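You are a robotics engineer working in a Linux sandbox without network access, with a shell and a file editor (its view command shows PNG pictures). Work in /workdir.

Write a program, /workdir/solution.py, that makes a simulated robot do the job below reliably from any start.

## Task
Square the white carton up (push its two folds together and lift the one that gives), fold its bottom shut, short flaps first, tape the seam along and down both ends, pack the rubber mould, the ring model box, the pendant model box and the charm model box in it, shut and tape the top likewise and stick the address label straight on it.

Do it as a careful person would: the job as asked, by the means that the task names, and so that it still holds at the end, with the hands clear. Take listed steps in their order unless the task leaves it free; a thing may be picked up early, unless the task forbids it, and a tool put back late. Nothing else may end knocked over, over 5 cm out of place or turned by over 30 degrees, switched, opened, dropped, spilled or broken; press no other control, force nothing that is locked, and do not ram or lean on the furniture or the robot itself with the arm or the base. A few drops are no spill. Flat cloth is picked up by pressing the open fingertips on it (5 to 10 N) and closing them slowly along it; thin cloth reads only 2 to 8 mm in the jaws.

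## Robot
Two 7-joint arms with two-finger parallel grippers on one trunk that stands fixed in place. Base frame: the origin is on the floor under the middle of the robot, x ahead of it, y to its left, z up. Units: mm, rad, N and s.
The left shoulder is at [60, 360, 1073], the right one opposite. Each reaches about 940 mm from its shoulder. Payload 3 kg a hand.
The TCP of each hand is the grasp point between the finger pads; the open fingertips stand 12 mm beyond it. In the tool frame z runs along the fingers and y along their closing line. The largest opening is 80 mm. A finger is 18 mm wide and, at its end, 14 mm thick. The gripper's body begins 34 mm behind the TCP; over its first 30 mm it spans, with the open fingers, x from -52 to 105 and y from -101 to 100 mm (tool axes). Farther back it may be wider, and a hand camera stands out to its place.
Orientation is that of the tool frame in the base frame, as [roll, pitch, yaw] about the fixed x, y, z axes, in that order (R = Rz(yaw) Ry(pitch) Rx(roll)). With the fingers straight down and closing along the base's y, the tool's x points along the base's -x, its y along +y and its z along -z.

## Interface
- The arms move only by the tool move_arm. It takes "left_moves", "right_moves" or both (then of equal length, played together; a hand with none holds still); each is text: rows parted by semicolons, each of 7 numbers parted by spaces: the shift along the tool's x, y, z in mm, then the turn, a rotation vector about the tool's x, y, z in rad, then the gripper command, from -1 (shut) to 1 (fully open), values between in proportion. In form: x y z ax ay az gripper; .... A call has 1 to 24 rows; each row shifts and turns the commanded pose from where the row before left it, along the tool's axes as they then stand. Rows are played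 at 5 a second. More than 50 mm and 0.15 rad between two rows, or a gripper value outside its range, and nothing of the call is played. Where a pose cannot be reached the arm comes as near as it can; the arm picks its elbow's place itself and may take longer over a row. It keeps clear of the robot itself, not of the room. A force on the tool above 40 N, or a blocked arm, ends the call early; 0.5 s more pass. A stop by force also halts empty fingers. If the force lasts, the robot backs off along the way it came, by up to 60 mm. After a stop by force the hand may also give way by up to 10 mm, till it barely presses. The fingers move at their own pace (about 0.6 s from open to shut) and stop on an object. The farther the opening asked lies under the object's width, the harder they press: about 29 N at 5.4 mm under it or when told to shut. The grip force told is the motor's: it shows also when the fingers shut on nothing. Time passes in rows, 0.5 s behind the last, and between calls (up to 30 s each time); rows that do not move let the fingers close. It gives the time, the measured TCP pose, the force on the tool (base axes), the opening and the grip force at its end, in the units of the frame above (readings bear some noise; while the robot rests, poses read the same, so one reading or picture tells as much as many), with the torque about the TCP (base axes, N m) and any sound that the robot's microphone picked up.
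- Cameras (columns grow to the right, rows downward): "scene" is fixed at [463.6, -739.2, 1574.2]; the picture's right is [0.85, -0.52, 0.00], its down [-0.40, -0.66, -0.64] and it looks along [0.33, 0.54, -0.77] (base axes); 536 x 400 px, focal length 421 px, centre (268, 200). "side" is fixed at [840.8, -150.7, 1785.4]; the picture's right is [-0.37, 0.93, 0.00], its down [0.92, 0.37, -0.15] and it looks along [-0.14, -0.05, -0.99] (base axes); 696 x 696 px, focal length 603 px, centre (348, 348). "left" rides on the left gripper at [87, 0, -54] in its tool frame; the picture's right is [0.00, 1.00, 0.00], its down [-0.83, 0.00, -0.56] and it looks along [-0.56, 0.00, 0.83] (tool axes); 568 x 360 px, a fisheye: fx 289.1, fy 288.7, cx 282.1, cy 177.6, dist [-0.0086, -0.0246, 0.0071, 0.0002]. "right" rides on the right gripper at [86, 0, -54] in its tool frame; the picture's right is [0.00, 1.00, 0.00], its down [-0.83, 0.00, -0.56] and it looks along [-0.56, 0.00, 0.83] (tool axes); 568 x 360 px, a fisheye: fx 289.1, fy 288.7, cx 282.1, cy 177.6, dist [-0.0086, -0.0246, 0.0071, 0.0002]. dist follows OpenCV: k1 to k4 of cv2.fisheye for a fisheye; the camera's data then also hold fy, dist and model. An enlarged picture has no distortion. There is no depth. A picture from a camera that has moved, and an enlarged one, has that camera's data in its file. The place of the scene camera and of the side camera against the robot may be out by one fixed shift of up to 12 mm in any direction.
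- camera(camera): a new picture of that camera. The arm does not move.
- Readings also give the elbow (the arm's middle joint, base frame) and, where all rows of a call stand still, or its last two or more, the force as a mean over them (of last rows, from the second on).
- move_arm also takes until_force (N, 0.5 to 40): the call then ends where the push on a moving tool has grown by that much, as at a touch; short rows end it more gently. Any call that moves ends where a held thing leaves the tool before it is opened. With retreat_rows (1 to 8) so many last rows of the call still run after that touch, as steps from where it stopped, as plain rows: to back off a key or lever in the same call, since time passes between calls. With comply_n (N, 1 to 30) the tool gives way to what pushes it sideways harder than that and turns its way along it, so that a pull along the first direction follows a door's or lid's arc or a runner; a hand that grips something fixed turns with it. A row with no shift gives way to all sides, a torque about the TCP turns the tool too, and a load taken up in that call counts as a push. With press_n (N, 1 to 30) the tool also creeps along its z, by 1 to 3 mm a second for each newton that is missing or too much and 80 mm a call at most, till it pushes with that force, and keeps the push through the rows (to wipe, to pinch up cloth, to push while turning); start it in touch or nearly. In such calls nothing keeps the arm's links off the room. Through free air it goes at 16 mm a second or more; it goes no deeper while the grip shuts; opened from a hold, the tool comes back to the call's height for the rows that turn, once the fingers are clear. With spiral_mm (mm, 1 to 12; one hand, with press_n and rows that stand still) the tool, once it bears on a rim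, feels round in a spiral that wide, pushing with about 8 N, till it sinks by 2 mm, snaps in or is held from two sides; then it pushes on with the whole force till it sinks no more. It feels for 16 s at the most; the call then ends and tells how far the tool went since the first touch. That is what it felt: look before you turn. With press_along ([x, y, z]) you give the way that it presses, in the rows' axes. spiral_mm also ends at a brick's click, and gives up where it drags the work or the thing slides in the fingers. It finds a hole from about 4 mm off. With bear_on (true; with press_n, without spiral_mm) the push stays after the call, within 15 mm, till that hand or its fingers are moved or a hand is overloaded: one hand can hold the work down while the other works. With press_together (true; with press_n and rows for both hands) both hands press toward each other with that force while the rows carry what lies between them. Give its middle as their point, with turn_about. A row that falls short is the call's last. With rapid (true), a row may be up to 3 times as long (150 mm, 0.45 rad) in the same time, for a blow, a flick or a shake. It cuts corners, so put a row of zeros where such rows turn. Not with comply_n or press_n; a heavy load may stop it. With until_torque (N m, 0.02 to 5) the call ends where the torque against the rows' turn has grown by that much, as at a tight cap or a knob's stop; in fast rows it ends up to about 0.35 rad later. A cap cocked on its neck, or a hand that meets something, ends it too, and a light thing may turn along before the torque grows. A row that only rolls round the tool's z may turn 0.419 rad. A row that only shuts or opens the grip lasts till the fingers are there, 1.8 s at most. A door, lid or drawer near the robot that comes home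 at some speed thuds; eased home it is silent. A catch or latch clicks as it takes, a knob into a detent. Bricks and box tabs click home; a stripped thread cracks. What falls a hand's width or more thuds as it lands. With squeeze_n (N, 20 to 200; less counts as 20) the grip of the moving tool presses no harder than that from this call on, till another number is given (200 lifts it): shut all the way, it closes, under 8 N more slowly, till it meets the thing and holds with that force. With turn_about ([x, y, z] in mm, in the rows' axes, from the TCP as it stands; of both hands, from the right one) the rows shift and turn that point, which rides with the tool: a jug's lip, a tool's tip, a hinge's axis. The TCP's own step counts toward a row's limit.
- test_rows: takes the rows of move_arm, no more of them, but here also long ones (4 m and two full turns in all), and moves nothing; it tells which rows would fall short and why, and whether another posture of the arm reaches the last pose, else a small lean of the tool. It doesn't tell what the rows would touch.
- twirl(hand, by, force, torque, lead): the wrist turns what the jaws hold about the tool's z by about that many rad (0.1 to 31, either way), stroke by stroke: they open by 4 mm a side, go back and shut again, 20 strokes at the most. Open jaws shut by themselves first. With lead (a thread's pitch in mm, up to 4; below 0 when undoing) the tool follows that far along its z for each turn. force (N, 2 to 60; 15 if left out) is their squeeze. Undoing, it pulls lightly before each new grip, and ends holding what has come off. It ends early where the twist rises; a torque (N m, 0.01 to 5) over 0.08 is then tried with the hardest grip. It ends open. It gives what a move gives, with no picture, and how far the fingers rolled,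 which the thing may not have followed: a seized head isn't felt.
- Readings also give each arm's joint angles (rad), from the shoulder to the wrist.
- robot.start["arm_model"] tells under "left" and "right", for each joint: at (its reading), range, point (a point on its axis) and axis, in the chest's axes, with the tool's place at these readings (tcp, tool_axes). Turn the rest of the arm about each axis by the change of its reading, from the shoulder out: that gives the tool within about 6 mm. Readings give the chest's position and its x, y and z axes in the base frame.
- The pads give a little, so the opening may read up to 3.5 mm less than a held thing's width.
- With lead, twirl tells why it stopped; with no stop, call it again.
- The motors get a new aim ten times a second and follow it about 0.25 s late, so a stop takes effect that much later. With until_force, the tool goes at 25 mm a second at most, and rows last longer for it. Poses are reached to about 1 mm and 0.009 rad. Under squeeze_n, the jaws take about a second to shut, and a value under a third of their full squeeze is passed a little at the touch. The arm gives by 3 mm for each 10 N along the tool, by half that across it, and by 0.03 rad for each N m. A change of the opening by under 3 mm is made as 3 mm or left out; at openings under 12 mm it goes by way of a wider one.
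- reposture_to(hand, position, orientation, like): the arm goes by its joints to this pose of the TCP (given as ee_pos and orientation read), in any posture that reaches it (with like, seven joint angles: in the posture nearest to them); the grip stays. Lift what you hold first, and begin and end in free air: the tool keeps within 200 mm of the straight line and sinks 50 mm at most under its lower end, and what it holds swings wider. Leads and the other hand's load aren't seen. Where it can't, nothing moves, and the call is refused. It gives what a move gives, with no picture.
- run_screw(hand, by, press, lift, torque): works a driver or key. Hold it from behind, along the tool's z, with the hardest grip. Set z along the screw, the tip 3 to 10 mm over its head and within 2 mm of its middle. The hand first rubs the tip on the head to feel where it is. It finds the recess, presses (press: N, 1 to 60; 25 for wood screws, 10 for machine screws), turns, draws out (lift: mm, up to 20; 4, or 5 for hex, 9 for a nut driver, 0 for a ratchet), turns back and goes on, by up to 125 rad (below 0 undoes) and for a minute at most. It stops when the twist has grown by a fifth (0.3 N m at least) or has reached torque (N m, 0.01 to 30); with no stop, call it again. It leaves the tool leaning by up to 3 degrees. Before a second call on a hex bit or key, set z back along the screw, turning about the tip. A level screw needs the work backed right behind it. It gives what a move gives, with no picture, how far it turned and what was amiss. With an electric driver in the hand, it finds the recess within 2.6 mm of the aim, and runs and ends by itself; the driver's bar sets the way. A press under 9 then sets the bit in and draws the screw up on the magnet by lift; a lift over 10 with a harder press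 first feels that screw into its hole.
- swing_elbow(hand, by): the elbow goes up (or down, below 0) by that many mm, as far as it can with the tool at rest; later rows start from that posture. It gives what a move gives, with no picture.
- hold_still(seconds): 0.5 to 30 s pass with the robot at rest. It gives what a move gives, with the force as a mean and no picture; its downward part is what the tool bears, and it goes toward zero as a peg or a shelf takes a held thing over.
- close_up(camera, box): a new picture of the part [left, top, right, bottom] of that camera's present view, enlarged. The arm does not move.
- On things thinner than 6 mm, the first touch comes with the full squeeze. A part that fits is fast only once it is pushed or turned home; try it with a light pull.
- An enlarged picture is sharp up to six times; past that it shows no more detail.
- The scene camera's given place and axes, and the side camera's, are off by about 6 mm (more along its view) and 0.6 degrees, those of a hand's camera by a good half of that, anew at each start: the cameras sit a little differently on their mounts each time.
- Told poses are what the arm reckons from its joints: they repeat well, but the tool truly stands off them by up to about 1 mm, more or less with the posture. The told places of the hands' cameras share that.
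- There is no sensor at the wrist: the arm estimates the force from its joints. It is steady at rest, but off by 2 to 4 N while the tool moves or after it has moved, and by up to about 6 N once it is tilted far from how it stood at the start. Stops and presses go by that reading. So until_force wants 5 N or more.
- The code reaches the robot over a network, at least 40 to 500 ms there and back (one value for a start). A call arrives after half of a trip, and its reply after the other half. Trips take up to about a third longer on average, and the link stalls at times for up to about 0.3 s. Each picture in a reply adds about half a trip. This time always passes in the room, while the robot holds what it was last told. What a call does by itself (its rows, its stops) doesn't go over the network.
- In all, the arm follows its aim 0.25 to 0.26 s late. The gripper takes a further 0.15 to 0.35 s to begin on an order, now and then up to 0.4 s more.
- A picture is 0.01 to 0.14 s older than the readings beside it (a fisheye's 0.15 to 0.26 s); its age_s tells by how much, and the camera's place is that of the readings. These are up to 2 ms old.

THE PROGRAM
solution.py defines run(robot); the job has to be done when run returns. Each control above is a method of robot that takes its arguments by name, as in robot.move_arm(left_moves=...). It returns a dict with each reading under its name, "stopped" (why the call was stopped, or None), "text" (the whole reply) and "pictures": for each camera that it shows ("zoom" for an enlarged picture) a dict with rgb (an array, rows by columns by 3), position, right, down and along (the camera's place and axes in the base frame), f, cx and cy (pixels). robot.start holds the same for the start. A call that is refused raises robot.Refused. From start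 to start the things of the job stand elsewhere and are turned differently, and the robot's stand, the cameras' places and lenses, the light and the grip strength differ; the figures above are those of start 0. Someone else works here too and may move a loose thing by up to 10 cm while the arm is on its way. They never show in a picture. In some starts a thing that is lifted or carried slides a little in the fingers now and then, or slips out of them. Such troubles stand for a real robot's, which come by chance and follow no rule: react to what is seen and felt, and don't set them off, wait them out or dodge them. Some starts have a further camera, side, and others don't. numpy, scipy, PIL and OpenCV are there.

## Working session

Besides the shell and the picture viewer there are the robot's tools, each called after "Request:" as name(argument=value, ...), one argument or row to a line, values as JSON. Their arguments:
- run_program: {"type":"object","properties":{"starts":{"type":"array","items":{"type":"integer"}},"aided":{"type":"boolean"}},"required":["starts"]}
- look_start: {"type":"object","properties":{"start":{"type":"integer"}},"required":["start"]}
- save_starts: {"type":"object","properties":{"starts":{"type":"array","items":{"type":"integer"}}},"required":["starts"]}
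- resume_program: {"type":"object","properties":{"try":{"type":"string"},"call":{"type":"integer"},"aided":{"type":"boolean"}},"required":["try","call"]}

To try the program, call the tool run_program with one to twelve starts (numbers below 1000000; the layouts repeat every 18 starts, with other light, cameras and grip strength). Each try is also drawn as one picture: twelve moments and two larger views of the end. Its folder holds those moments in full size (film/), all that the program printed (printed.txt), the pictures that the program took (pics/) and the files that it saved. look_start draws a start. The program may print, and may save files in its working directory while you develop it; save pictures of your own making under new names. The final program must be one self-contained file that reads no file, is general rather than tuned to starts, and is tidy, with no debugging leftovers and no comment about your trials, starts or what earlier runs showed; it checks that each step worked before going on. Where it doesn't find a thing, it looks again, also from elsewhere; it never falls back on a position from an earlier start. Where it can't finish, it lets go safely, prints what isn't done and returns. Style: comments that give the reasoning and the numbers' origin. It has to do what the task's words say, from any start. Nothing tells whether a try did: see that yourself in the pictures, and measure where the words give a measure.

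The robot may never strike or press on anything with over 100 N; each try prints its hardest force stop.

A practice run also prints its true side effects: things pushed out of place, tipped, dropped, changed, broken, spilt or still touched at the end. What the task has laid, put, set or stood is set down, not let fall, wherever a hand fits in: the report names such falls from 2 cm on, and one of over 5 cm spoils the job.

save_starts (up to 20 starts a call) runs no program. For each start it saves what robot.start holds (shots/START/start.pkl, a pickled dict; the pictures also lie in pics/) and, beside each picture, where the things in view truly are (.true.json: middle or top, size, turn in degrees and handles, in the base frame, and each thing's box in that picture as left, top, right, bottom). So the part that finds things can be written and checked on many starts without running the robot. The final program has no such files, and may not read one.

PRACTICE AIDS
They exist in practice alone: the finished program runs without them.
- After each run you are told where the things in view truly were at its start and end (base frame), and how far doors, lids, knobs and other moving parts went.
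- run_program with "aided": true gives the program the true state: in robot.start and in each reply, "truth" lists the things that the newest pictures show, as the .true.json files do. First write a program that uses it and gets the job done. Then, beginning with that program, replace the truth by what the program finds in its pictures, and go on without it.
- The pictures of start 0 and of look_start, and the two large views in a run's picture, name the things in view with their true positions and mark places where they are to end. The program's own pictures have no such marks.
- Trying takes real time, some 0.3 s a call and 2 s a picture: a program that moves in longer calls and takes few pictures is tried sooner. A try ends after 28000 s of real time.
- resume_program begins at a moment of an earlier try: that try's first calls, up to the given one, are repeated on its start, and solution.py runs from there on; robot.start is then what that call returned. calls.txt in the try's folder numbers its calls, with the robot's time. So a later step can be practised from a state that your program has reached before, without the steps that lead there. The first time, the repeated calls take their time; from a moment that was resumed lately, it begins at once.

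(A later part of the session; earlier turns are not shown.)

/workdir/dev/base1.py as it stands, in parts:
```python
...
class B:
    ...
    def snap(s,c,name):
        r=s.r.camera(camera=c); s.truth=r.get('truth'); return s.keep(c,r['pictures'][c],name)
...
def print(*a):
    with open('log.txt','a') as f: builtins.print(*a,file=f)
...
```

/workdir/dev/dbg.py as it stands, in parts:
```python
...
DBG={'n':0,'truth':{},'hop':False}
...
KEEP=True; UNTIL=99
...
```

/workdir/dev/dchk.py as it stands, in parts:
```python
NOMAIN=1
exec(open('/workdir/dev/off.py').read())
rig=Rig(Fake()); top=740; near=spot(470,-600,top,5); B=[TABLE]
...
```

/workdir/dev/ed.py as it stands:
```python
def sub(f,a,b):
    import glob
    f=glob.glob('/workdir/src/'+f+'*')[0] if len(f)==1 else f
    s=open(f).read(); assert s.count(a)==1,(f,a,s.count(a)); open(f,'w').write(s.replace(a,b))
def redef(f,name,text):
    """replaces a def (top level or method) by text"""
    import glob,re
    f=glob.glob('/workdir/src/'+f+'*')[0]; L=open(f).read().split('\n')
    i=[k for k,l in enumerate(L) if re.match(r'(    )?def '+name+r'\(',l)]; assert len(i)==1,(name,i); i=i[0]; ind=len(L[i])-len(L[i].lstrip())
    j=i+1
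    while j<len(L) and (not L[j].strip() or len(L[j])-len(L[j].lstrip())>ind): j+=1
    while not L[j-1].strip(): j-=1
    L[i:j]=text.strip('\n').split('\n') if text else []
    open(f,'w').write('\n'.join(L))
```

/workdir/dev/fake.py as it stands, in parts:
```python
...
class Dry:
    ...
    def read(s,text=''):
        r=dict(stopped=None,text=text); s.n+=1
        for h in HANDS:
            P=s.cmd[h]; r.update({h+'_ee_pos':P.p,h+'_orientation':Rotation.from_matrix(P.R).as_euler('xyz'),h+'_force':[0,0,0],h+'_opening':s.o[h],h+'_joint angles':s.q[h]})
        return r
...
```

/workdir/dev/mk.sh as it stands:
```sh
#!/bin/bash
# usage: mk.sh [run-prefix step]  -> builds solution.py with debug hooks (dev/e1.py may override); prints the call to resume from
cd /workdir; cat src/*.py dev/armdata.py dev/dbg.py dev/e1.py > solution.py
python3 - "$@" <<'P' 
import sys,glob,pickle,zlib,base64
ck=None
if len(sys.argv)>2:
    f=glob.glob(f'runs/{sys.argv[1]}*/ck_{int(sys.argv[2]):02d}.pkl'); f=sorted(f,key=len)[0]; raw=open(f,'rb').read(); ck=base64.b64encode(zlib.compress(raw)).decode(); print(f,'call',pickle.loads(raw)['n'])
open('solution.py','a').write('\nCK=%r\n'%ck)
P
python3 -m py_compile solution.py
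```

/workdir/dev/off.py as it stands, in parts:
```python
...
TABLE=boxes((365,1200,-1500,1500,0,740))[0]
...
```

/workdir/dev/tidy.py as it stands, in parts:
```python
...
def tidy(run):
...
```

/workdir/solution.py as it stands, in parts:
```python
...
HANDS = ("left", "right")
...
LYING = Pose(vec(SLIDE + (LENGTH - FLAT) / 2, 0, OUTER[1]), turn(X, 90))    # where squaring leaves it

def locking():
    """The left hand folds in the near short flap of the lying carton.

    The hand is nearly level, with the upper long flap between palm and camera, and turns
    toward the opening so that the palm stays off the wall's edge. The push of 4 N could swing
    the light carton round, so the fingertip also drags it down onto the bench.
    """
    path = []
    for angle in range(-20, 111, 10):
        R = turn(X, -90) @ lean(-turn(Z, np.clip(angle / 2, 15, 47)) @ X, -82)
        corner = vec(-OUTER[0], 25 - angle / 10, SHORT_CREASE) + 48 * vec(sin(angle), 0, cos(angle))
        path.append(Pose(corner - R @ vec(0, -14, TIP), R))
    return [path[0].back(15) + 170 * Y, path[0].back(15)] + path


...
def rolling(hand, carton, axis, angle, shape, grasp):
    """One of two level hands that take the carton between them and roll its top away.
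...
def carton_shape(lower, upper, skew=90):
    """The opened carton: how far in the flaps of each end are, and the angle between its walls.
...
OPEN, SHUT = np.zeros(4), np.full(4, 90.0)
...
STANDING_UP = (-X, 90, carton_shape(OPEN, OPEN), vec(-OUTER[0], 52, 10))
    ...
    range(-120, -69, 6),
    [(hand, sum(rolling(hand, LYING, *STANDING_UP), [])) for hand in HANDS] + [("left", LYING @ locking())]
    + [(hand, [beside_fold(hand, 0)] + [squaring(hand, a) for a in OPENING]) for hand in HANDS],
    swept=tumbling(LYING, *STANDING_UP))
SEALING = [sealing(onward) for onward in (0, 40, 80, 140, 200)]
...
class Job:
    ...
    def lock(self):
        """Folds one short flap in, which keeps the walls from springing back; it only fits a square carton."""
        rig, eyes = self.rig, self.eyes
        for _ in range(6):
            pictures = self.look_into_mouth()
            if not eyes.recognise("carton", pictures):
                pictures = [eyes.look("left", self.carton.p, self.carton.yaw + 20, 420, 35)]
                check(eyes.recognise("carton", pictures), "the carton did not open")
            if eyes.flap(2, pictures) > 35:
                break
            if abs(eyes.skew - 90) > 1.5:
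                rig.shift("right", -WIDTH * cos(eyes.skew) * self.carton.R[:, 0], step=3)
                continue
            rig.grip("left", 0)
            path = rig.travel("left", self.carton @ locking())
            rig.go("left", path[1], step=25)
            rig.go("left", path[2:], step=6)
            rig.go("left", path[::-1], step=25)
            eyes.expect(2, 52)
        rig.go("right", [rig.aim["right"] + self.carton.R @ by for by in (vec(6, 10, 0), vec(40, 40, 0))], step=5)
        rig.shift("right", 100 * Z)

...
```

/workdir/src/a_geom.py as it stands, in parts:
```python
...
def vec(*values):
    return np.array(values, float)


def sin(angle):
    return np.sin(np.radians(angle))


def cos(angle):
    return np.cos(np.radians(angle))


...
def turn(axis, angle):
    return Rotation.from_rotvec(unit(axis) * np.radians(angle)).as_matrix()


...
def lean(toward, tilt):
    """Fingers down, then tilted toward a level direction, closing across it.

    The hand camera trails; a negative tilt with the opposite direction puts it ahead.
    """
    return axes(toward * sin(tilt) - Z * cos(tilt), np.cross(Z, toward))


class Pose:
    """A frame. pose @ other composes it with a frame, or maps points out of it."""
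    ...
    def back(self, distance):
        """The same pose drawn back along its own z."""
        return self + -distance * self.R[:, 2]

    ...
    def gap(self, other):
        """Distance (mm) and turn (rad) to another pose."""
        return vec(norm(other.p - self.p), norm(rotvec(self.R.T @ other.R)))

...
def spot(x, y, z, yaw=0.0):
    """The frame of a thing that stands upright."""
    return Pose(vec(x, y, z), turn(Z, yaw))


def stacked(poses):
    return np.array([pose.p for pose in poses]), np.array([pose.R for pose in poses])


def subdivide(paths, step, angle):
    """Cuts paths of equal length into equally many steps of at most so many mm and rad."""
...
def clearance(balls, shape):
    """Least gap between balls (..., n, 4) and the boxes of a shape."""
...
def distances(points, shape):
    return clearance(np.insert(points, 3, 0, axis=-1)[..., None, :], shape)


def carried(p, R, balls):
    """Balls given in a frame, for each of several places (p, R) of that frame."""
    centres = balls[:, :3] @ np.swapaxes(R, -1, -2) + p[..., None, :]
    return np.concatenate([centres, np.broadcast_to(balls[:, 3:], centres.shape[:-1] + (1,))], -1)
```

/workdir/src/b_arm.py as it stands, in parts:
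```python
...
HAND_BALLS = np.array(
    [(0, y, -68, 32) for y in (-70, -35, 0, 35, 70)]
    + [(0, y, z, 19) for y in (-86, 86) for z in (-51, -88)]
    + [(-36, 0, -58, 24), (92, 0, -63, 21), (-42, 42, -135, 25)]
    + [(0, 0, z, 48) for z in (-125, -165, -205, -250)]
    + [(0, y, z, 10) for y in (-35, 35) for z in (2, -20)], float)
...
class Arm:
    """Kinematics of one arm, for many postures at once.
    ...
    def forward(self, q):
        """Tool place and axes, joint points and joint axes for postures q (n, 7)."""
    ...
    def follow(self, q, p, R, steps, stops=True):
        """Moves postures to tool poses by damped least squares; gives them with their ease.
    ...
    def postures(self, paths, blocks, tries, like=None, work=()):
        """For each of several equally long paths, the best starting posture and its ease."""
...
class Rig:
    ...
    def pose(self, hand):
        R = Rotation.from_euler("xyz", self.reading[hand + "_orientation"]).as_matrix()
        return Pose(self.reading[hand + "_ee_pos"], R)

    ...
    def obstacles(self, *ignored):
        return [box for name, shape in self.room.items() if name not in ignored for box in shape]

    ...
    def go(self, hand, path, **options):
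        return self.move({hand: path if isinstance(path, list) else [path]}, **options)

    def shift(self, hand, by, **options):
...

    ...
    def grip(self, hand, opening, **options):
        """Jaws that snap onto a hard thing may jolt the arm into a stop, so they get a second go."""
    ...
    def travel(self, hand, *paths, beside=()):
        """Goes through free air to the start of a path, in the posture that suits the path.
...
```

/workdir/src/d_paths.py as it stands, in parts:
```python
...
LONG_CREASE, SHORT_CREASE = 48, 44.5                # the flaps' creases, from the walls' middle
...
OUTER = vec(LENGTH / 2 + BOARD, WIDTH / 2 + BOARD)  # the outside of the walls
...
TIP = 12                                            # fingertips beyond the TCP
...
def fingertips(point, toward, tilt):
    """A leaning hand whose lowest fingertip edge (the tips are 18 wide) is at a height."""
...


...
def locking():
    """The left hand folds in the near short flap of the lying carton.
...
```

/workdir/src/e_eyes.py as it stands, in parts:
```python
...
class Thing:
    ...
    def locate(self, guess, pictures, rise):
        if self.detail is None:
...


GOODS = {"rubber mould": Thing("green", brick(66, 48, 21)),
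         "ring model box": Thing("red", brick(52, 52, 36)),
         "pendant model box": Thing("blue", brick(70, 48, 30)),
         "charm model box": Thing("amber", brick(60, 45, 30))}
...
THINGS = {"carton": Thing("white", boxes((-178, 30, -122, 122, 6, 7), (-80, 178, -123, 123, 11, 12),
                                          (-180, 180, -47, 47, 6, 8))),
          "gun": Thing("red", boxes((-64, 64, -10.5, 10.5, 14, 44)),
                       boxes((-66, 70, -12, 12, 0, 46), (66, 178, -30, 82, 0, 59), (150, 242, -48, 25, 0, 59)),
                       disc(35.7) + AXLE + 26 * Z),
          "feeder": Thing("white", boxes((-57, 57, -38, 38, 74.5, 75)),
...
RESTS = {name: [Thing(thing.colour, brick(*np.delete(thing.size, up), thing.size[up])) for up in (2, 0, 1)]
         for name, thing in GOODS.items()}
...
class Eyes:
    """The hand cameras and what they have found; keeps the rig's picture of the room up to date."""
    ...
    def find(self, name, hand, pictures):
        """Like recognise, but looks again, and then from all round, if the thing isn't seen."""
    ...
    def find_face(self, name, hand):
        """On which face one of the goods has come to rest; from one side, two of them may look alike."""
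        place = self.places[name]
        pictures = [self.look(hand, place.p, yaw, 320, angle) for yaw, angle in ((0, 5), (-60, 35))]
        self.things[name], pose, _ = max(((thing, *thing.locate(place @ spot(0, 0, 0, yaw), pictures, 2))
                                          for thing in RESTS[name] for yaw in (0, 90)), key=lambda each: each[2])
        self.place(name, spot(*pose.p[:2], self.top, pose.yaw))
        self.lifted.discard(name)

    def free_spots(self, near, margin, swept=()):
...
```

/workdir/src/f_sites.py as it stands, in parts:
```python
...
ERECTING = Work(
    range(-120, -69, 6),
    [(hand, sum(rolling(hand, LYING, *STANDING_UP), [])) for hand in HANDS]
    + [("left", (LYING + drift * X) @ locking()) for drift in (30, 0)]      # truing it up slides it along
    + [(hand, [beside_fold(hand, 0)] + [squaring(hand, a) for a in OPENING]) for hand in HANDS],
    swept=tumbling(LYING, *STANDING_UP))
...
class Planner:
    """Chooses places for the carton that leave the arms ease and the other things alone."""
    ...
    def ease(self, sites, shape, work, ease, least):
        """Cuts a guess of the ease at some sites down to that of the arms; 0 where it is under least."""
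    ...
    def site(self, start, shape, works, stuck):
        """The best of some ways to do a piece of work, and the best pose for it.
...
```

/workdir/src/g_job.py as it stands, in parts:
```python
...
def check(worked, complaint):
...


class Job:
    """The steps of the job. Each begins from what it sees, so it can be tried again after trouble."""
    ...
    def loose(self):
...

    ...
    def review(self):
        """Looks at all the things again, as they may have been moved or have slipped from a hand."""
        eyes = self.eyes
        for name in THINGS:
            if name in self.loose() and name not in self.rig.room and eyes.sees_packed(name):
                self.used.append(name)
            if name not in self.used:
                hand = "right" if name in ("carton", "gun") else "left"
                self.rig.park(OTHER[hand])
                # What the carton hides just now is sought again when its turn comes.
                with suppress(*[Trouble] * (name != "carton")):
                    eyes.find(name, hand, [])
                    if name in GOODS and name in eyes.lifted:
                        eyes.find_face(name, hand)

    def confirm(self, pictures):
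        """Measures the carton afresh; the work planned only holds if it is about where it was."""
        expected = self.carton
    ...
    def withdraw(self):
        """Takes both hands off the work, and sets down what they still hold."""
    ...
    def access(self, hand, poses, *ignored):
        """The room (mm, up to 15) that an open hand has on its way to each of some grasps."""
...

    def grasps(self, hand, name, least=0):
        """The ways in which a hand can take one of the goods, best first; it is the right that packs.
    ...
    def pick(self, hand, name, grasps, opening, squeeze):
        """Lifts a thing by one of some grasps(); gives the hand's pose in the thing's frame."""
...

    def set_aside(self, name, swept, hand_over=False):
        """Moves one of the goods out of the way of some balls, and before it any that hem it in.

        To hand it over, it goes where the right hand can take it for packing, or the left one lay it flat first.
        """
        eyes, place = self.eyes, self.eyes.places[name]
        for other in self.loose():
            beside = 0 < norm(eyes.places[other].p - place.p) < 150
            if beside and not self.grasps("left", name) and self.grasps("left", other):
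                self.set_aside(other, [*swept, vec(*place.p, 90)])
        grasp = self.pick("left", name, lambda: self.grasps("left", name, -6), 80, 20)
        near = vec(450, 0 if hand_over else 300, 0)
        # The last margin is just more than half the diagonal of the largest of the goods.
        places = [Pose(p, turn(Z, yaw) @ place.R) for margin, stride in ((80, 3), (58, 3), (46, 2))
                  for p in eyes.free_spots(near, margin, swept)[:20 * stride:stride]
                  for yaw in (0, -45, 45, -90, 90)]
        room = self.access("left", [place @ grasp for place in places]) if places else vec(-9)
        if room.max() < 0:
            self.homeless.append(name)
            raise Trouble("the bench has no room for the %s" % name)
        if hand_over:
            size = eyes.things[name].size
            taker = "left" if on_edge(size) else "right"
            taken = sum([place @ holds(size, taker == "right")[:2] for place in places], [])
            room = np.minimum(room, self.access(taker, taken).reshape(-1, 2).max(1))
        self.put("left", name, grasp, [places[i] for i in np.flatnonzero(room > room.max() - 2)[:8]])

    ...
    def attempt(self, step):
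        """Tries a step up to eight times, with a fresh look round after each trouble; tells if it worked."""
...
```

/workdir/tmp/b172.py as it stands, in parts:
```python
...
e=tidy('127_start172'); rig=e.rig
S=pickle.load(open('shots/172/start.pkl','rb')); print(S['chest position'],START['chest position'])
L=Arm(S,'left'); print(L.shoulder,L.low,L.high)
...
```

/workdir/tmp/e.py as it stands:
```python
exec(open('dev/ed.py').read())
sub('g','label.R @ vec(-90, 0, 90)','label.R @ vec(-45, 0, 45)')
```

```bash
cd /workdir && python3 - <<'E'
exec(open('dev/ed.py').read())
sub('e','''        """On which face one of the goods has come to rest; from one side, two of them may look alike."""''','''        """On which face one of the goods has come to rest; from one side, two of them may look alike.

        Tells whether it rests on any: then nine tenths of its edges fit, if it is propped up only six.
        """''')
sub('e','''        self.things[name], pose, _ = max(((thing, *thing.locate(place @ spot(0, 0, 0, yaw), pictures, 2))
                                          for thing in RESTS[name] for yaw in (0, 90)), key=lambda each: each[2])
        self.place(name, spot(*pose.p[:2], self.top, pose.yaw))
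        self.lifted.discard(name)
''','''        self.things[name], pose, share = max(((thing, *thing.locate(place @ spot(0, 0, 0, yaw), pictures, 2))
                                              for thing in RESTS[name] for yaw in (0, 90)), key=lambda each: each[2])
        self.place(name, spot(*pose.p[:2], self.top, pose.yaw))
        if share > 0.7:
            self.lifted.discard(name)
        return share > 0.7
''')
sub('g','''                    eyes.find(name, hand, [])
                    if name in GOODS and name in eyes.lifted:
                        eyes.find_face(name, hand)
''','''                    eyes.find(name, hand, [])
        for name in self.loose() * 2:
            with suppress(Trouble):
                if name in eyes.lifted and name in self.rig.room and not eyes.find_face(name, "left"):
                    self.nudge(name)
''')
sub('g','''    def set_aside(self, name, swept, hand_over=False):''','''    def nudge(self, name):
        """Shoves one of the goods some 50 mm toward free room, so that it drops off what props it up.

        The shut fingers lean, which keeps the palm behind them, and start clear of any of the goods' corners.
        """
        rig, eyes, place = self.rig, self.eyes, self.eyes.places[name]
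        headings = np.array([turn(Z, yaw) @ X for yaw in range(0, 360, 15)])
        ways = [[fingertips(place.p + along * heading + above * Z, -heading, -30)
                 for along, above in ((-65, 110), (-65, 8), (-20, 8), (20, 8), (0, 110))] for heading in headings]
        others, goals = rig.obstacles("bench", name), place.p + 50 * headings
        hand = [*HAND_BALLS[:-4], (0, 0, 0, 14)]
        room = np.min([2 * clearance(carried(*stacked(sum(ways, [])), vec(*hand)), others).reshape(-1, 5).min(1),
                       distances(goals + 20 * Z, others) - 25, goals[:, 0] - eyes.front - 40], axis=0)
        ways = [ways[i] for i in np.argsort(-room)[:6] if room[i] > 0]
        check(ways, "the %s is hemmed in" % name)
        rig.grip("left", 0)
        way = rig.travel("left", *ways)
        met = rig.go("left", way[1:-1], step=6, until_force=10)
        rig.go("left", rig.aim["left"] + 100 * Z if met else way[-1])
        rig.grip("left", 80)
        eyes.place(name, place + (way[3].p - way[2].p))
        eyes.find(name, "left", [])

    def set_aside(self, name, swept, hand_over=False):''')
E
sed -n 1,60p src/a_geom.py | grep -n "def vec" -A3; grep -n "def lean" -A8 src/a_geom.py
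cat > dev/e1.py <<'E'
OOPS=7; UNTIL=1; KEEP=False
_ff=Eyes.find_face
def ff(s,n,h):
    SH.clear(); r=_ff(s,n,h); t=DBG['truth'].get(n,{}); print('  FACE',n,r,sorted(SH)[-3:],s.things[n].size,'true',t.get('centre'),t.get('tilt')); return r
Eyes.find_face=ff
_nudge=Job.nudge
def nudge(s,n):
    try: _nudge(s,n)
    except Exception as e: print('  NUDGE failed',repr(e)); raise
    print('  NUDGED',n); snap('left','nudged')
Job.nudge=nudge
def after(job):
    rig,eyes=job.rig,job.eyes; N=list(GOODS); rng=np.random.default_rng(int(eyes.places['gun'].p[0]*10))
    job.work=ERECTING
    for k in range(3):
        a,b=(N[0],N[1+rng.integers(3)]) if k!=1 else (N[2+rng.integers(2)],N[1])
        print('== LEAN',a,'on',b)
        try:
            g=job.pick('left',a,lambda:job.grasps('left',a,-6),80,20); P=eyes.places[b]; sa,sb=eyes.things[a].size,eyes.things[b].size
            C=[P@spot(0,0,0,t)@spot(abs(sb@(turn(Z,t)@X))/2+rng.uniform(3,9),0,sb[2]+4,w) for t in rng.permutation([0,90,180,270]) for w in rng.permutation([0,90,180,270])]
            C=[c for c in C if c.p[0]>eyes.front+60 and distances(c.p[None]-15*Z,rig.obstacles('bench',b))[0]>50]
            ok=job.access('left',[c@g for c in C],b); C=[c for c,o in zip(C,ok) if o>3]
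            way=rig.travel('left',*[[c@g+90*Z,c@g] for c in C[:8]]); rig.go('left',way[1],step=10); rig.grip('left',80); rig.shift('left',100*Z); rig.grip('left',0)
            snap('left','leaning',more=(a,b))
            job.withdraw(); job.review()
        except Exception as e: print('SETUP',traceback.format_exc()[-400:]); job.withdraw(); continue
        print('  RESULT',job.attempt(lambda:job.set_aside(a,[]))); snap('left',None,more=N)
E
dev/mk.sh; cat > tmp/sites.py <<'E'
exec(open('/workdir/dev/tidy.py').read())
import sys
from multiprocessing import Pool
def one(run):
    e=tidy(run); pl=Planner(e.rig,e); c=e.places['carton']; shape=THINGS['carton'].bulk; out=[run]
    P=ERECTING.paths
    for paths in (P[:2]+P[3:],P):
        ERECTING.paths=paths; t=time.time()
        try:
            w,s=pl.site(c,shape,[ERECTING],[]); out.append('%s %d ease %.2f %.0fs'%(s.p[:2].round(),s.yaw,pl.ease([s],shape,w,np.ones(1),0)[0],time.time()-t))
        except Trouble as x: out.append('NONE')
    ERECTING.paths=P
    return out
runs=['124_start159','124_start160']+['126_start%d'%s for s in range(161,169)]+['127_start%d'%s for s in range(169,177)]
import os; print(os.cpu_count())
with Pool(4) as p:
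    for o in p.imap(one,runs): print(*o,sep=' | ',flush=True)
E
OMP_NUM_THREADS=1 timeout 500 python3 tmp/sites.py
```

```text
35:def vec(*values):
36-    return np.array(values, float)
37-
38-
76:def lean(toward, tilt):
77-    """Fingers down, then tilted toward a level direction, closing across it.
78-
79-    The hand camera trails; a negative tilt with the opposite direction puts it ahead.
80-    """
81-    return axes(toward * sin(tilt) - Z * cos(tilt), np.cross(Z, toward))
82-
83-
84-class Pose:
2
124_start159 | [630. -80.] -95 ease 0.26 20s | [630. -60.] -95 ease 0.24 25s
124_start160 | [ 545. -280.] -113 ease 0.23 16s | [ 545. -280.] -113 ease 0.23 16s
126_start161 | [ 532. -140.] -101 ease 0.17 31s | [562. -20.] -95 ease 0.25 28s
126_start162 | [580. -40.] -95 ease 0.29 30s | [565.  40.] -89 ease 0.27 33s
126_start163 | [ 562. -320.] -107 ease 0.15 28s | [ 562. -320.] -107 ease 0.11 26s
126_start164 | [ 542. -280.] -113 ease 0.26 19s | [ 542. -280.] -113 ease 0.26 17s
126_start165 | [ 418. -140.] -95 ease 0.15 18s | [ 432. -140.] -95 ease 0.10 24s
126_start166 | [ 560. -200.] -113 ease 0.39 17s | [ 560. -200.] -113 ease 0.39 16s
126_start167 | [ 532. -100.] -101 ease 0.24 27s | [548. -60.] -101 ease 0.30 25s
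126_start168 | [ 562. -300.] -107 ease 0.17 22s | [ 562. -300.] -107 ease 0.12 23s
127_start169 | [ 645. -180.] -101 ease 0.30 23s | [615.  40.] -89 ease 0.28 35s
127_start170 | [ 500. -360.] -113 ease 0.17 25s | [ 500. -360.] -113 ease 0.14 26s
127_start171 | [448. -80.] -101 ease 0.18 53s | [462. -60.] -101 ease 0.20 49s
127_start172 | [ 480. -360.] -113 ease 0.14 40s | [ 465. -360.] -119 ease 0.13 44s
127_start173 | [ 532. -260.] -107 ease 0.15 26s | [ 532. -260.] -107 ease 0.11 27s
127_start174 | [ 592. -280.] -107 ease 0.15 22s | [ 592. -280.] -107 ease 0.15 22s
127_start175 | [485. -40.] -101 ease 0.26 17s | [485. -40.] -101 ease 0.26 16s
127_start176 | [498. -80.] -101 ease 0.26 19s | [498. -40.] -101 ease 0.27 19s
```

```bash
cd /workdir && cat > tmp/c172.py <<'E'
exec(open('/workdir/dev/off.py').read())
S=pickle.load(open('shots/172/start.pkl','rb')); L=Arm(S,'left')
base=Pose(vec(482,-367,818.5),turn(Z,-113)@turn(X,90)); here=vec(0.43,0.32,0.69,1.86,-0.33,0.72,0.27)
def lk(most,tilt=-82):
    path=[]
    for angle in range(-20,111,10):
        R=turn(X,-90)@lean(-turn(Z,np.clip(angle/2,15,most))@X,tilt)
        corner=vec(-OUTER[0],25-angle/10,SHORT_CREASE)+48*vec(sin(angle),0,cos(angle))
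        path.append(Pose(corner-R@vec(0,-14,TIP),R))
    return [path[0].back(15)+170*Y,path[0].back(15)]+path
q0=L.postures(subdivide([base@locking()],25,.08),[TABLE],96,here)[0]
for d in (20,30,45,60):
    r=base+d*base.R[:,0]; path=subdivide([r@locking()],6,0.08)[0]; q=q0; es=[]; err=[]
    for pose in path:
        q,now=L.follow(q,pose.p[None],pose.R[None],8); p,R=L.forward(q)[:2]; es.append(now[0]); err.append(Pose(p[0],R[0]).gap(pose))
    print(d,'min ease %.2f'%min(es),'err',np.max(err,0),q[0],[ (m,t,round(float(L.postures(subdivide([r@lk(m,t)],25,.08),[TABLE],96,here)[1][0]),2)) for m,t in ((47,-82),(42,-82),(38,-82),(47,-77))])
E
python3 tmp/c172.py
```

```text
20 min ease 0.11 err [0. 0.] [ 0.12  1.44  1.1   1.55  2.74  0.53 -0.87] [(47, -82, 0.1), (42, -82, 0.22), (38, -82, 0.33), (47, -77, -0.05)]
30 min ease -0.06 err [0. 0.] [ 0.13  1.49  1.14  1.52  2.75  0.52 -0.94] [(47, -82, -0.05), (42, -82, 0.2), (38, -82, 0.31), (47, -77, -0.01)]
45 min ease -0.07 err [0.46 0.  ] [ 0.12  1.63  1.24  1.46  2.76  0.47 -1.11] [(47, -82, -0.01), (42, -82, 0.18), (38, -82, 0.3), (47, -77, -0.0)]
60 min ease -0.07 err [1.   0.01] [ 0.17  1.63  1.24  1.42  2.76  0.47 -1.09] [(47, -82, -0.02), (42, -82, 0.17), (38, -82, 0.27), (47, -77, -0.01)]
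```

```bash
cd /workdir && python3 - <<'E'
exec(open('dev/ed.py').read())
sub('f','''    [(hand, sum(rolling(hand, LYING, *STANDING_UP), [])) for hand in HANDS]
    + [("left", (LYING + drift * X) @ locking()) for drift in (30, 0)]      # truing it up slides it along
''','''    [(hand, sum(rolling(hand, LYING, *STANDING_UP), [])) for hand in HANDS] + [("left", LYING @ locking())]
''')
sub('d','def locking():','def locking(swing=47):')
sub('d','np.clip(angle / 2, 15, 47)','np.clip(angle / 2, 15, swing)')
sub('g','''            path = rig.travel("left", self.carton @ locking())
''','''            # Truing the carton up slides it by some 25 mm, which may leave the wrist less swing than planned.
            path = rig.travel("left", self.carton @ locking(), self.carton @ locking(42))
''')
sub('g','''        hand = [*HAND_BALLS[:-4], (0, 0, 0, 14)]
        room = np.min([2 * clearance(carried(*stacked(sum(ways, [])), vec(*hand)), others).reshape(-1, 5).min(1),
''','''        hand = vec(*HAND_BALLS[:-4], (0, 0, 0, 14))
        room = np.min([2 * clearance(carried(*stacked(sum(ways, [])), hand), others).reshape(-1, 5).min(1),
''')
E
cat >> dev/e1.py <<'E'
_lock=locking
def locking(swing=42): return _lock(42)
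_after=after
def after(job):
    _after(job); print('== ERECT'); job.work=job.site=None; print('  RESULT',job.attempt(job.erect),job.eyes.skew,job.eyes.upper); snap('left','erected')
E
dev/mk.sh; cat > tmp/d172.py <<'E'
exec(open('/workdir/dev/off.py').read())
sh=carton_shape(OPEN,OPEN); keep=[i for i in range(12) if i!=8]
for s in (47,42,38):
    print(s,clearance(carried(*stacked(locking(s)),HAND_BALLS[:-4]),sh[keep]).round())
E
python3 tmp/d172.py; cp dev/e1.py dev/leaning.py
```

```text
47 [117.  80.  67.  61.  55.  49.  42.  35.  30.  24.  20.  17.  16.  15.  10.   4.]
42 [117.  80.  67.  61.  55.  49.  42.  35.  30.  24.  20.  17.  16.  13.   7.   3.]
38 [117.  80.  67.  61.  55.  49.  42.  35.  30.  24.  20.  17.  16.  10.   5.   2.]
```

Request:
run_program(
  starts=[169,172,175,164],
  aided=true,
)

```text
start 169: the program ran to its end; ended at 1332 s after 942 calls; force stops 0; side effects: none; picture: runs/129_start169/film.png
truly, at the start (base frame, mm): white carton middle [744.0, -301.0, 742.0], turned -127.0 degrees; rubber mould middle [749.0, -81.0, 750.0], turned -107.0 degrees; white carton inside top [710.0, -275.0, 818.0], turned -127.0 degrees; ring model box middle [775.0, 106.0, 758.0], turned -19.0 degrees; pendant model box middle [630.0, -89.0, 755.0], turned 5.0 degrees; charm model box middle [788.0, 16.0, 755.0], turned 92.0 degrees; address label middle [896.0, -77.0, 815.0], turned -109.0 degrees; white carton back bottom flap middle [584.0, -367.0, 751.0], turned to 0.0 degrees (shut 90.0, open 0.0); white carton right bottom flap middle [569.0, -394.0, 744.0], turned to -0.0 degrees (shut 90.0, open 0.0); white carton back wall middle [653.0, -420.0, 751.0], turned to 178.0 degrees (shut 90.0, open 0.0); white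 carton right wall middle [634.0, -444.0, 744.0], turned to 2.0 degrees (shut 90.0, open 0.0); white carton front bottom flap middle [675.0, -248.0, 742.0], turned to 0.0 degrees (shut 90.0, open 0.0); white carton left bottom flap middle [696.0, -227.0, 748.0], turned to 0.0 degrees (shut 90.0, open 0.0)
truly, at the end (base frame, mm): white carton middle [744.0, -301.0, 742.0], turned -127.0 degrees; rubber mould middle [623.0, -56.0, 770.0], turned 4.0 degrees; white carton inside top [710.0, -275.0, 818.0], turned -127.0 degrees; ring model box middle [775.0, 106.0, 758.0], turned -19.0 degrees; pendant model box middle [629.0, -94.0, 755.0], turned 4.0 degrees; charm model box middle [788.0, 16.0, 755.0], turned 92.0 degrees; address label middle [896.0, -77.0, 815.0], turned -109.0 degrees; white carton left bottom flap middle [696.0, -227.0, 748.0], turned to 0.0 degrees (shut 90.0, open 0.0); white carton front bottom flap middle [675.0, -248.0, 742.0], turned to 0.0 degrees (shut 90.0, open 0.0); label feeder middle [921.0, -85.0, 777.0], turned -109.0 degrees; white carton left wall middle [762.0, -277.0, 748.0], turned to 2.0 degrees (shut 90.0, open 0.0)
truly, parts that move: white carton back bottom flap turns from 90 (shut) to 0 (open) degrees: 0 at the start, 0 to 0 on the way, 0 at the end; white carton right bottom flap turns from 90 (shut) to 0 (open) degrees: -0 at the start, -0 to -0 on the way, -0 at the end; white carton back wall turns from 90 (shut) to 0 (open) degrees: 178 at the start, 178 to 178 on the way, 178 at the end; white carton right wall turns from 90 (shut) to 0 (open) degrees: 2 at the start, 2 to 2 on the way, 2 at the end; white carton front bottom flap turns from 90 (shut) to 0 (open) degrees: 0 at the start, 0 to 0 on the way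, 0 at the end; white carton left bottom flap turns from 90 (shut) to 0 (open) degrees: 0 at the start, 0 to 0 on the way, 0 at the end; white carton left wall turns from 90 (shut) to 0 (open) degrees: 2 at the start, 2 to 2 on the way, 2 at the end; white carton left top flap turns from 90 (shut) to 0 (open) degrees: 0 at the start, 0 to 0 on the way, 0 at the end

start 172: the program ran to its end; ended at 1187 s after 783 calls; force stops 0; side effects: none; picture: runs/129_start172/film.png
truly, at the start (base frame, mm): white carton middle [652.0, -208.0, 742.0], turned -97.0 degrees; rubber mould middle [643.0, 147.0, 750.0], turned 69.0 degrees; white carton inside top [610.0, -204.0, 818.0], turned -97.0 degrees; ring model box middle [468.0, -209.0, 758.0], turned 70.0 degrees; pendant model box middle [528.0, 21.0, 755.0], turned -179.0 degrees; charm model box middle [401.0, -49.0, 755.0], turned 125.0 degrees; address label middle [665.0, -14.0, 815.0], turned -71.0 degrees; white carton back bottom flap middle [548.0, -347.0, 751.0], turned to 0.0 degrees (shut 90.0, open 0.0); white carton back wall middle [634.0, -357.0, 751.0], turned to 178.0 degrees (shut 90.0, open 0.0); white carton front bottom flap middle [566.0, -198.0, 742.0], turned to 0.0 degrees (shut 90.0, open 0.0); white carton back top flap middle [720.0, -367.0, 751.0], turned to 0.0 degrees (shut 90.0, open 0.0); label feeder middle [690.0, -6.0, 777.0], turned -71.0 degrees; white carton left bottom flap middle [573.0, -169.0, 748.0], turned to 0.0 degrees (shut 90.0, open 0.0); red tape gun middle [607.0, -624.0, 769.0], turned 20.0 degrees; white carton left wall middle [655.0, -178.0, 748.0], turned to 2.0 degrees (shut 90.0, open 0.0); white carton front top flap middle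 [737.0, -218.0, 742.0], turned to 0.0 degrees (shut 90.0, open 0.0)
truly, at the end (base frame, mm): rubber mould middle [479.0, -172.0, 773.0], turned -19.0 degrees; white carton inside top [610.0, -204.0, 818.0], turned -97.0 degrees; ring model box middle [466.0, -212.0, 758.0], turned 71.0 degrees; pendant model box middle [528.0, 21.0, 755.0], turned -179.0 degrees; charm model box middle [401.0, -49.0, 755.0], turned 125.0 degrees; address label middle [665.0, -14.0, 815.0], turned -71.0 degrees; white carton left bottom flap middle [573.0, -169.0, 748.0], turned to 0.0 degrees (shut 90.0, open 0.0); white carton front bottom flap middle [566.0, -198.0, 742.0], turned to 0.0 degrees (shut 90.0, open 0.0); white carton back bottom flap middle [548.0, -347.0, 751.0], turned to 0.0 degrees (shut 90.0, open 0.0); white carton left wall middle [655.0, -178.0, 748.0], turned to 2.0 degrees (shut 90.0, open 0.0); white carton back wall middle [634.0, -357.0, 751.0], turned to 178.0 degrees (shut 90.0, open 0.0)
truly, parts that move: white carton back bottom flap turns from 90 (shut) to 0 (open) degrees: 0 at the start, 0 to 0 on the way, 0 at the end; white carton back wall turns from 90 (shut) to 0 (open) degrees: 178 at the start, 178 to 178 on the way, 178 at the end; white carton front bottom flap turns from 90 (shut) to 0 (open) degrees: 0 at the start, 0 to 0 on the way, 0 at the end; white carton back top flap turns from 90 (shut) to 0 (open) degrees: 0 at the start, 0 to 0 on the way, 0 at the end; white carton left bottom flap turns from 90 (shut) to 0 (open) degrees: 0 at the start, 0 to 0 on the way, 0 at the end; white carton left wall turns from 90 (shut) to 0 (open) degrees: 2 at the start, 2 to 2 on the way, 2 at the end; white carton front top flap turns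 from 90 (shut) to 0 (open) degrees: 0 at the start, 0 to 0 on the way, 0 at the end; white carton left top flap turns from 90 (shut) to 0 (open) degrees: 0 at the start, 0 to 0 on the way, 0 at the end

start 175: the program ran to its end; ended at 790 s after 450 calls; force stops 0; side effects: none; picture: runs/129_start175/film.png
truly, at the start (base frame, mm): white carton middle [541.0, -111.0, 742.0], turned -96.0 degrees; rubber mould middle [510.0, 80.0, 750.0], turned 19.0 degrees; white carton inside top [500.0, -107.0, 818.0], turned -96.0 degrees; ring model box middle [417.0, 76.0, 758.0], turned 2.0 degrees; pendant model box middle [506.0, 281.0, 755.0], turned 59.0 degrees; charm model box middle [623.0, 258.0, 755.0], turned -105.0 degrees; address label middle [719.0, 113.0, 815.0], turned -61.0 degrees; white carton back wall middle [526.0, -261.0, 751.0], turned to 178.0 degrees (shut 90.0, open 0.0); white carton back bottom flap middle [440.0, -252.0, 751.0], turned to 0.0 degrees (shut 90.0, open 0.0); label feeder middle [741.0, 125.0, 777.0], turned -61.0 degrees; white carton back top flap middle [612.0, -269.0, 751.0], turned to 0.0 degrees (shut 90.0, open 0.0); white carton front bottom flap middle [456.0, -103.0, 742.0], turned to 0.0 degrees (shut 90.0, open 0.0); white carton left wall middle [544.0, -81.0, 748.0], turned to 2.0 degrees (shut 90.0, open 0.0); white carton left bottom flap middle [462.0, -73.0, 748.0], turned to 0.0 degrees (shut 90.0, open 0.0); white carton front top flap middle [627.0, -120.0, 742.0], turned to 0.0 degrees (shut 90.0, open 0.0); white carton left top flap middle [626.0, -90.0, 748.0], turned to 0.0 degrees (shut 90.0, open 0.0)
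truly, at the end (base frame, mm): white carton middle [480.0, -60.0, 742.0], turned -101.0 degrees; rubber mould middle [559.0, 371.0, 750.0], turned -138.0 degrees; white carton inside top [439.0, -52.0, 819.0], turned -101.0 degrees; ring model box middle [682.0, 371.0, 758.0], turned 1.0 degrees; pendant model box middle [462.0, 290.0, 755.0], turned 4.0 degrees; charm model box middle [623.0, 258.0, 755.0], turned -105.0 degrees; address label middle [719.0, 113.0, 815.0], turned -61.0 degrees; white carton back wall middle [479.0, -69.0, 895.0], turned to 93.4 degrees (shut 90.0, open 0.0); white carton back bottom flap middle [394.0, -52.0, 896.0], turned to 0.0 degrees (shut 90.0, open 0.0); white carton right wall middle [459.0, -169.0, 819.0], turned to 86.6 degrees (shut 90.0, open 0.0); white carton back top flap middle [564.0, -86.0, 895.0], turned to 0.0 degrees (shut 90.0, open 0.0); white carton right top flap middle [540.0, -185.0, 818.0], turned to -0.0 degrees (shut 90.0, open 0.0); white carton right bottom flap middle [378.0, -153.0, 819.0], turned to -0.0 degrees (shut 90.0, open 0.0); white carton left bottom flap middle [430.0, 22.0, 817.0], turned to 56.1 degrees (shut 90.0, open 0.0); white carton left wall middle [500.0, 40.0, 819.0], turned to 86.6 degrees (shut 90.0, open 0.0); white carton left top flap middle [581.0, 24.0, 819.0], turned to 0.0 degrees (shut 90.0, open 0.0)
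truly, parts that move: white carton back wall turns from 90 (shut) to 0 (open) degrees: 178 at the start, 80.9 to 178 on the way, 93.4 at the end; white carton back bottom flap turns from 90 (shut) to 0 (open) degrees: 0 at the start, 0 to 0 on the way, 0 at the end; white carton back top flap turns from 90 (shut) to 0 (open) degrees: 0 at the start, 0 to 0 on the way, 0 at the end; white carton front bottom flap turns from 90 (shut) to 0 (open) degrees: 0 at the start, -0.4 to 0 on the way, -0.4 at the end; white carton left wall turns from 90 (shut) to 0 (open) degrees: 2 at the start, 2 to 99.1 on the way, 86.6 at the end; white carton left bottom flap turns from 90 (shut) to 0 (open) degrees: 0 at the start, 0 to 110.5 on the way, 56.1 at the end; white carton front top flap turns from 90 (shut) to 0 (open) degrees: 0 at the start, 0 to 0.1 on the way, 0.1 at the end; white carton left top flap turns from 90 (shut) to 0 (open) degrees: 0 at the start, 0 to 0 on the way, 0 at the end

start 164: the program ran to its end; ended at 1423 s after 992 calls; force stops 0; side effects: none; picture: runs/129_start164/film.png
truly, at the start (base frame, mm): white carton middle [540.0, -135.0, 742.0], turned -65.0 degrees; rubber mould middle [586.0, 121.0, 750.0], turned -176.0 degrees; white carton inside top [502.0, -153.0, 818.0], turned -65.0 degrees; ring model box middle [472.0, 45.0, 758.0], turned -29.0 degrees; pendant model box middle [540.0, 205.0, 755.0], turned 1.0 degrees; charm model box middle [476.0, 132.0, 755.0], turned 164.0 degrees; address label middle [700.0, 172.0, 815.0], turned -83.0 degrees; white carton back top flap middle [682.0, -234.0, 751.0], turned to 0.0 degrees (shut 90.0, open 0.0); white carton back wall middle [604.0, -271.0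, 751.0], turned to 178.0 degrees (shut 90.0, open 0.0); white carton front top flap middle [618.0, -98.0, 742.0], turned to 0.0 degrees (shut 90.0, open 0.0); white carton back bottom flap middle [525.0, -307.0, 751.0], turned to 0.0 degrees (shut 90.0, open 0.0); white carton left top flap middle [602.0, -73.0, 748.0], turned to 0.0 degrees (shut 90.0, open 0.0); white carton left wall middle [527.0, -108.0, 748.0], turned to 2.0 degrees (shut 90.0, open 0.0); white carton front bottom flap middle [462.0, -172.0, 742.0], turned to 0.0 degrees (shut 90.0, open 0.0); white carton left bottom flap middle [453.0, -143.0, 748.0], turned to 0.0 degrees (shut 90.0, open 0.0); carton leaflet middle [910.0, -151.0, 873.0], turned -96.0 degrees
truly, at the end (base frame, mm): white carton middle [540.0, -135.0, 742.0], turned -65.0 degrees; rubber mould middle [438.0, 142.0, 773.0], turned 74.0 degrees; white carton inside top [502.0, -153.0, 818.0], turned -65.0 degrees; ring model box middle [472.0, 45.0, 758.0], turned -29.0 degrees; pendant model box middle [540.0, 205.0, 755.0], turned 1.0 degrees; charm model box middle [478.0, 131.0, 755.0], turned 164.0 degrees; address label middle [700.0, 172.0, 815.0], turned -83.0 degrees; red tape gun middle [683.0, -527.0, 769.0], turned 37.0 degrees; white carton right bottom flap middle [542.0, -333.0, 744.0], turned to -0.0 degrees (shut 90.0, open 0.0)
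truly, parts that move: white carton back top flap turns from 90 (shut) to 0 (open) degrees: 0 at the start, 0 to 0 on the way, 0 at the end; white carton back wall turns from 90 (shut) to 0 (open) degrees: 178 at the start, 178 to 178 on the way, 178 at the end; white carton front top flap turns from 90 (shut) to 0 (open) degrees: 0 at the start, 0 to 0 on the way, 0 at the end; white carton back bottom flap turns from 90 (shut) to 0 (open) degrees: 0 at the start, 0 to 0 on the way, 0 at the end; white carton left top flap turns from 90 (shut) to 0 (open) degrees: 0 at the start, 0 to 0 on the way, 0 at the end; white carton left wall turns from 90 (shut) to 0 (open) degrees: 2 at the start, 2 to 2 on the way, 2 at the end; white carton front bottom flap turns from 90 (shut) to 0 (open) degrees: 0 at the start, 0 to 0 on the way, 0 at the end; white carton left bottom flap turns from 90 (shut) to 0 (open) degrees: 0 at the start, 0 to 0 on the way, 0 at the end
```

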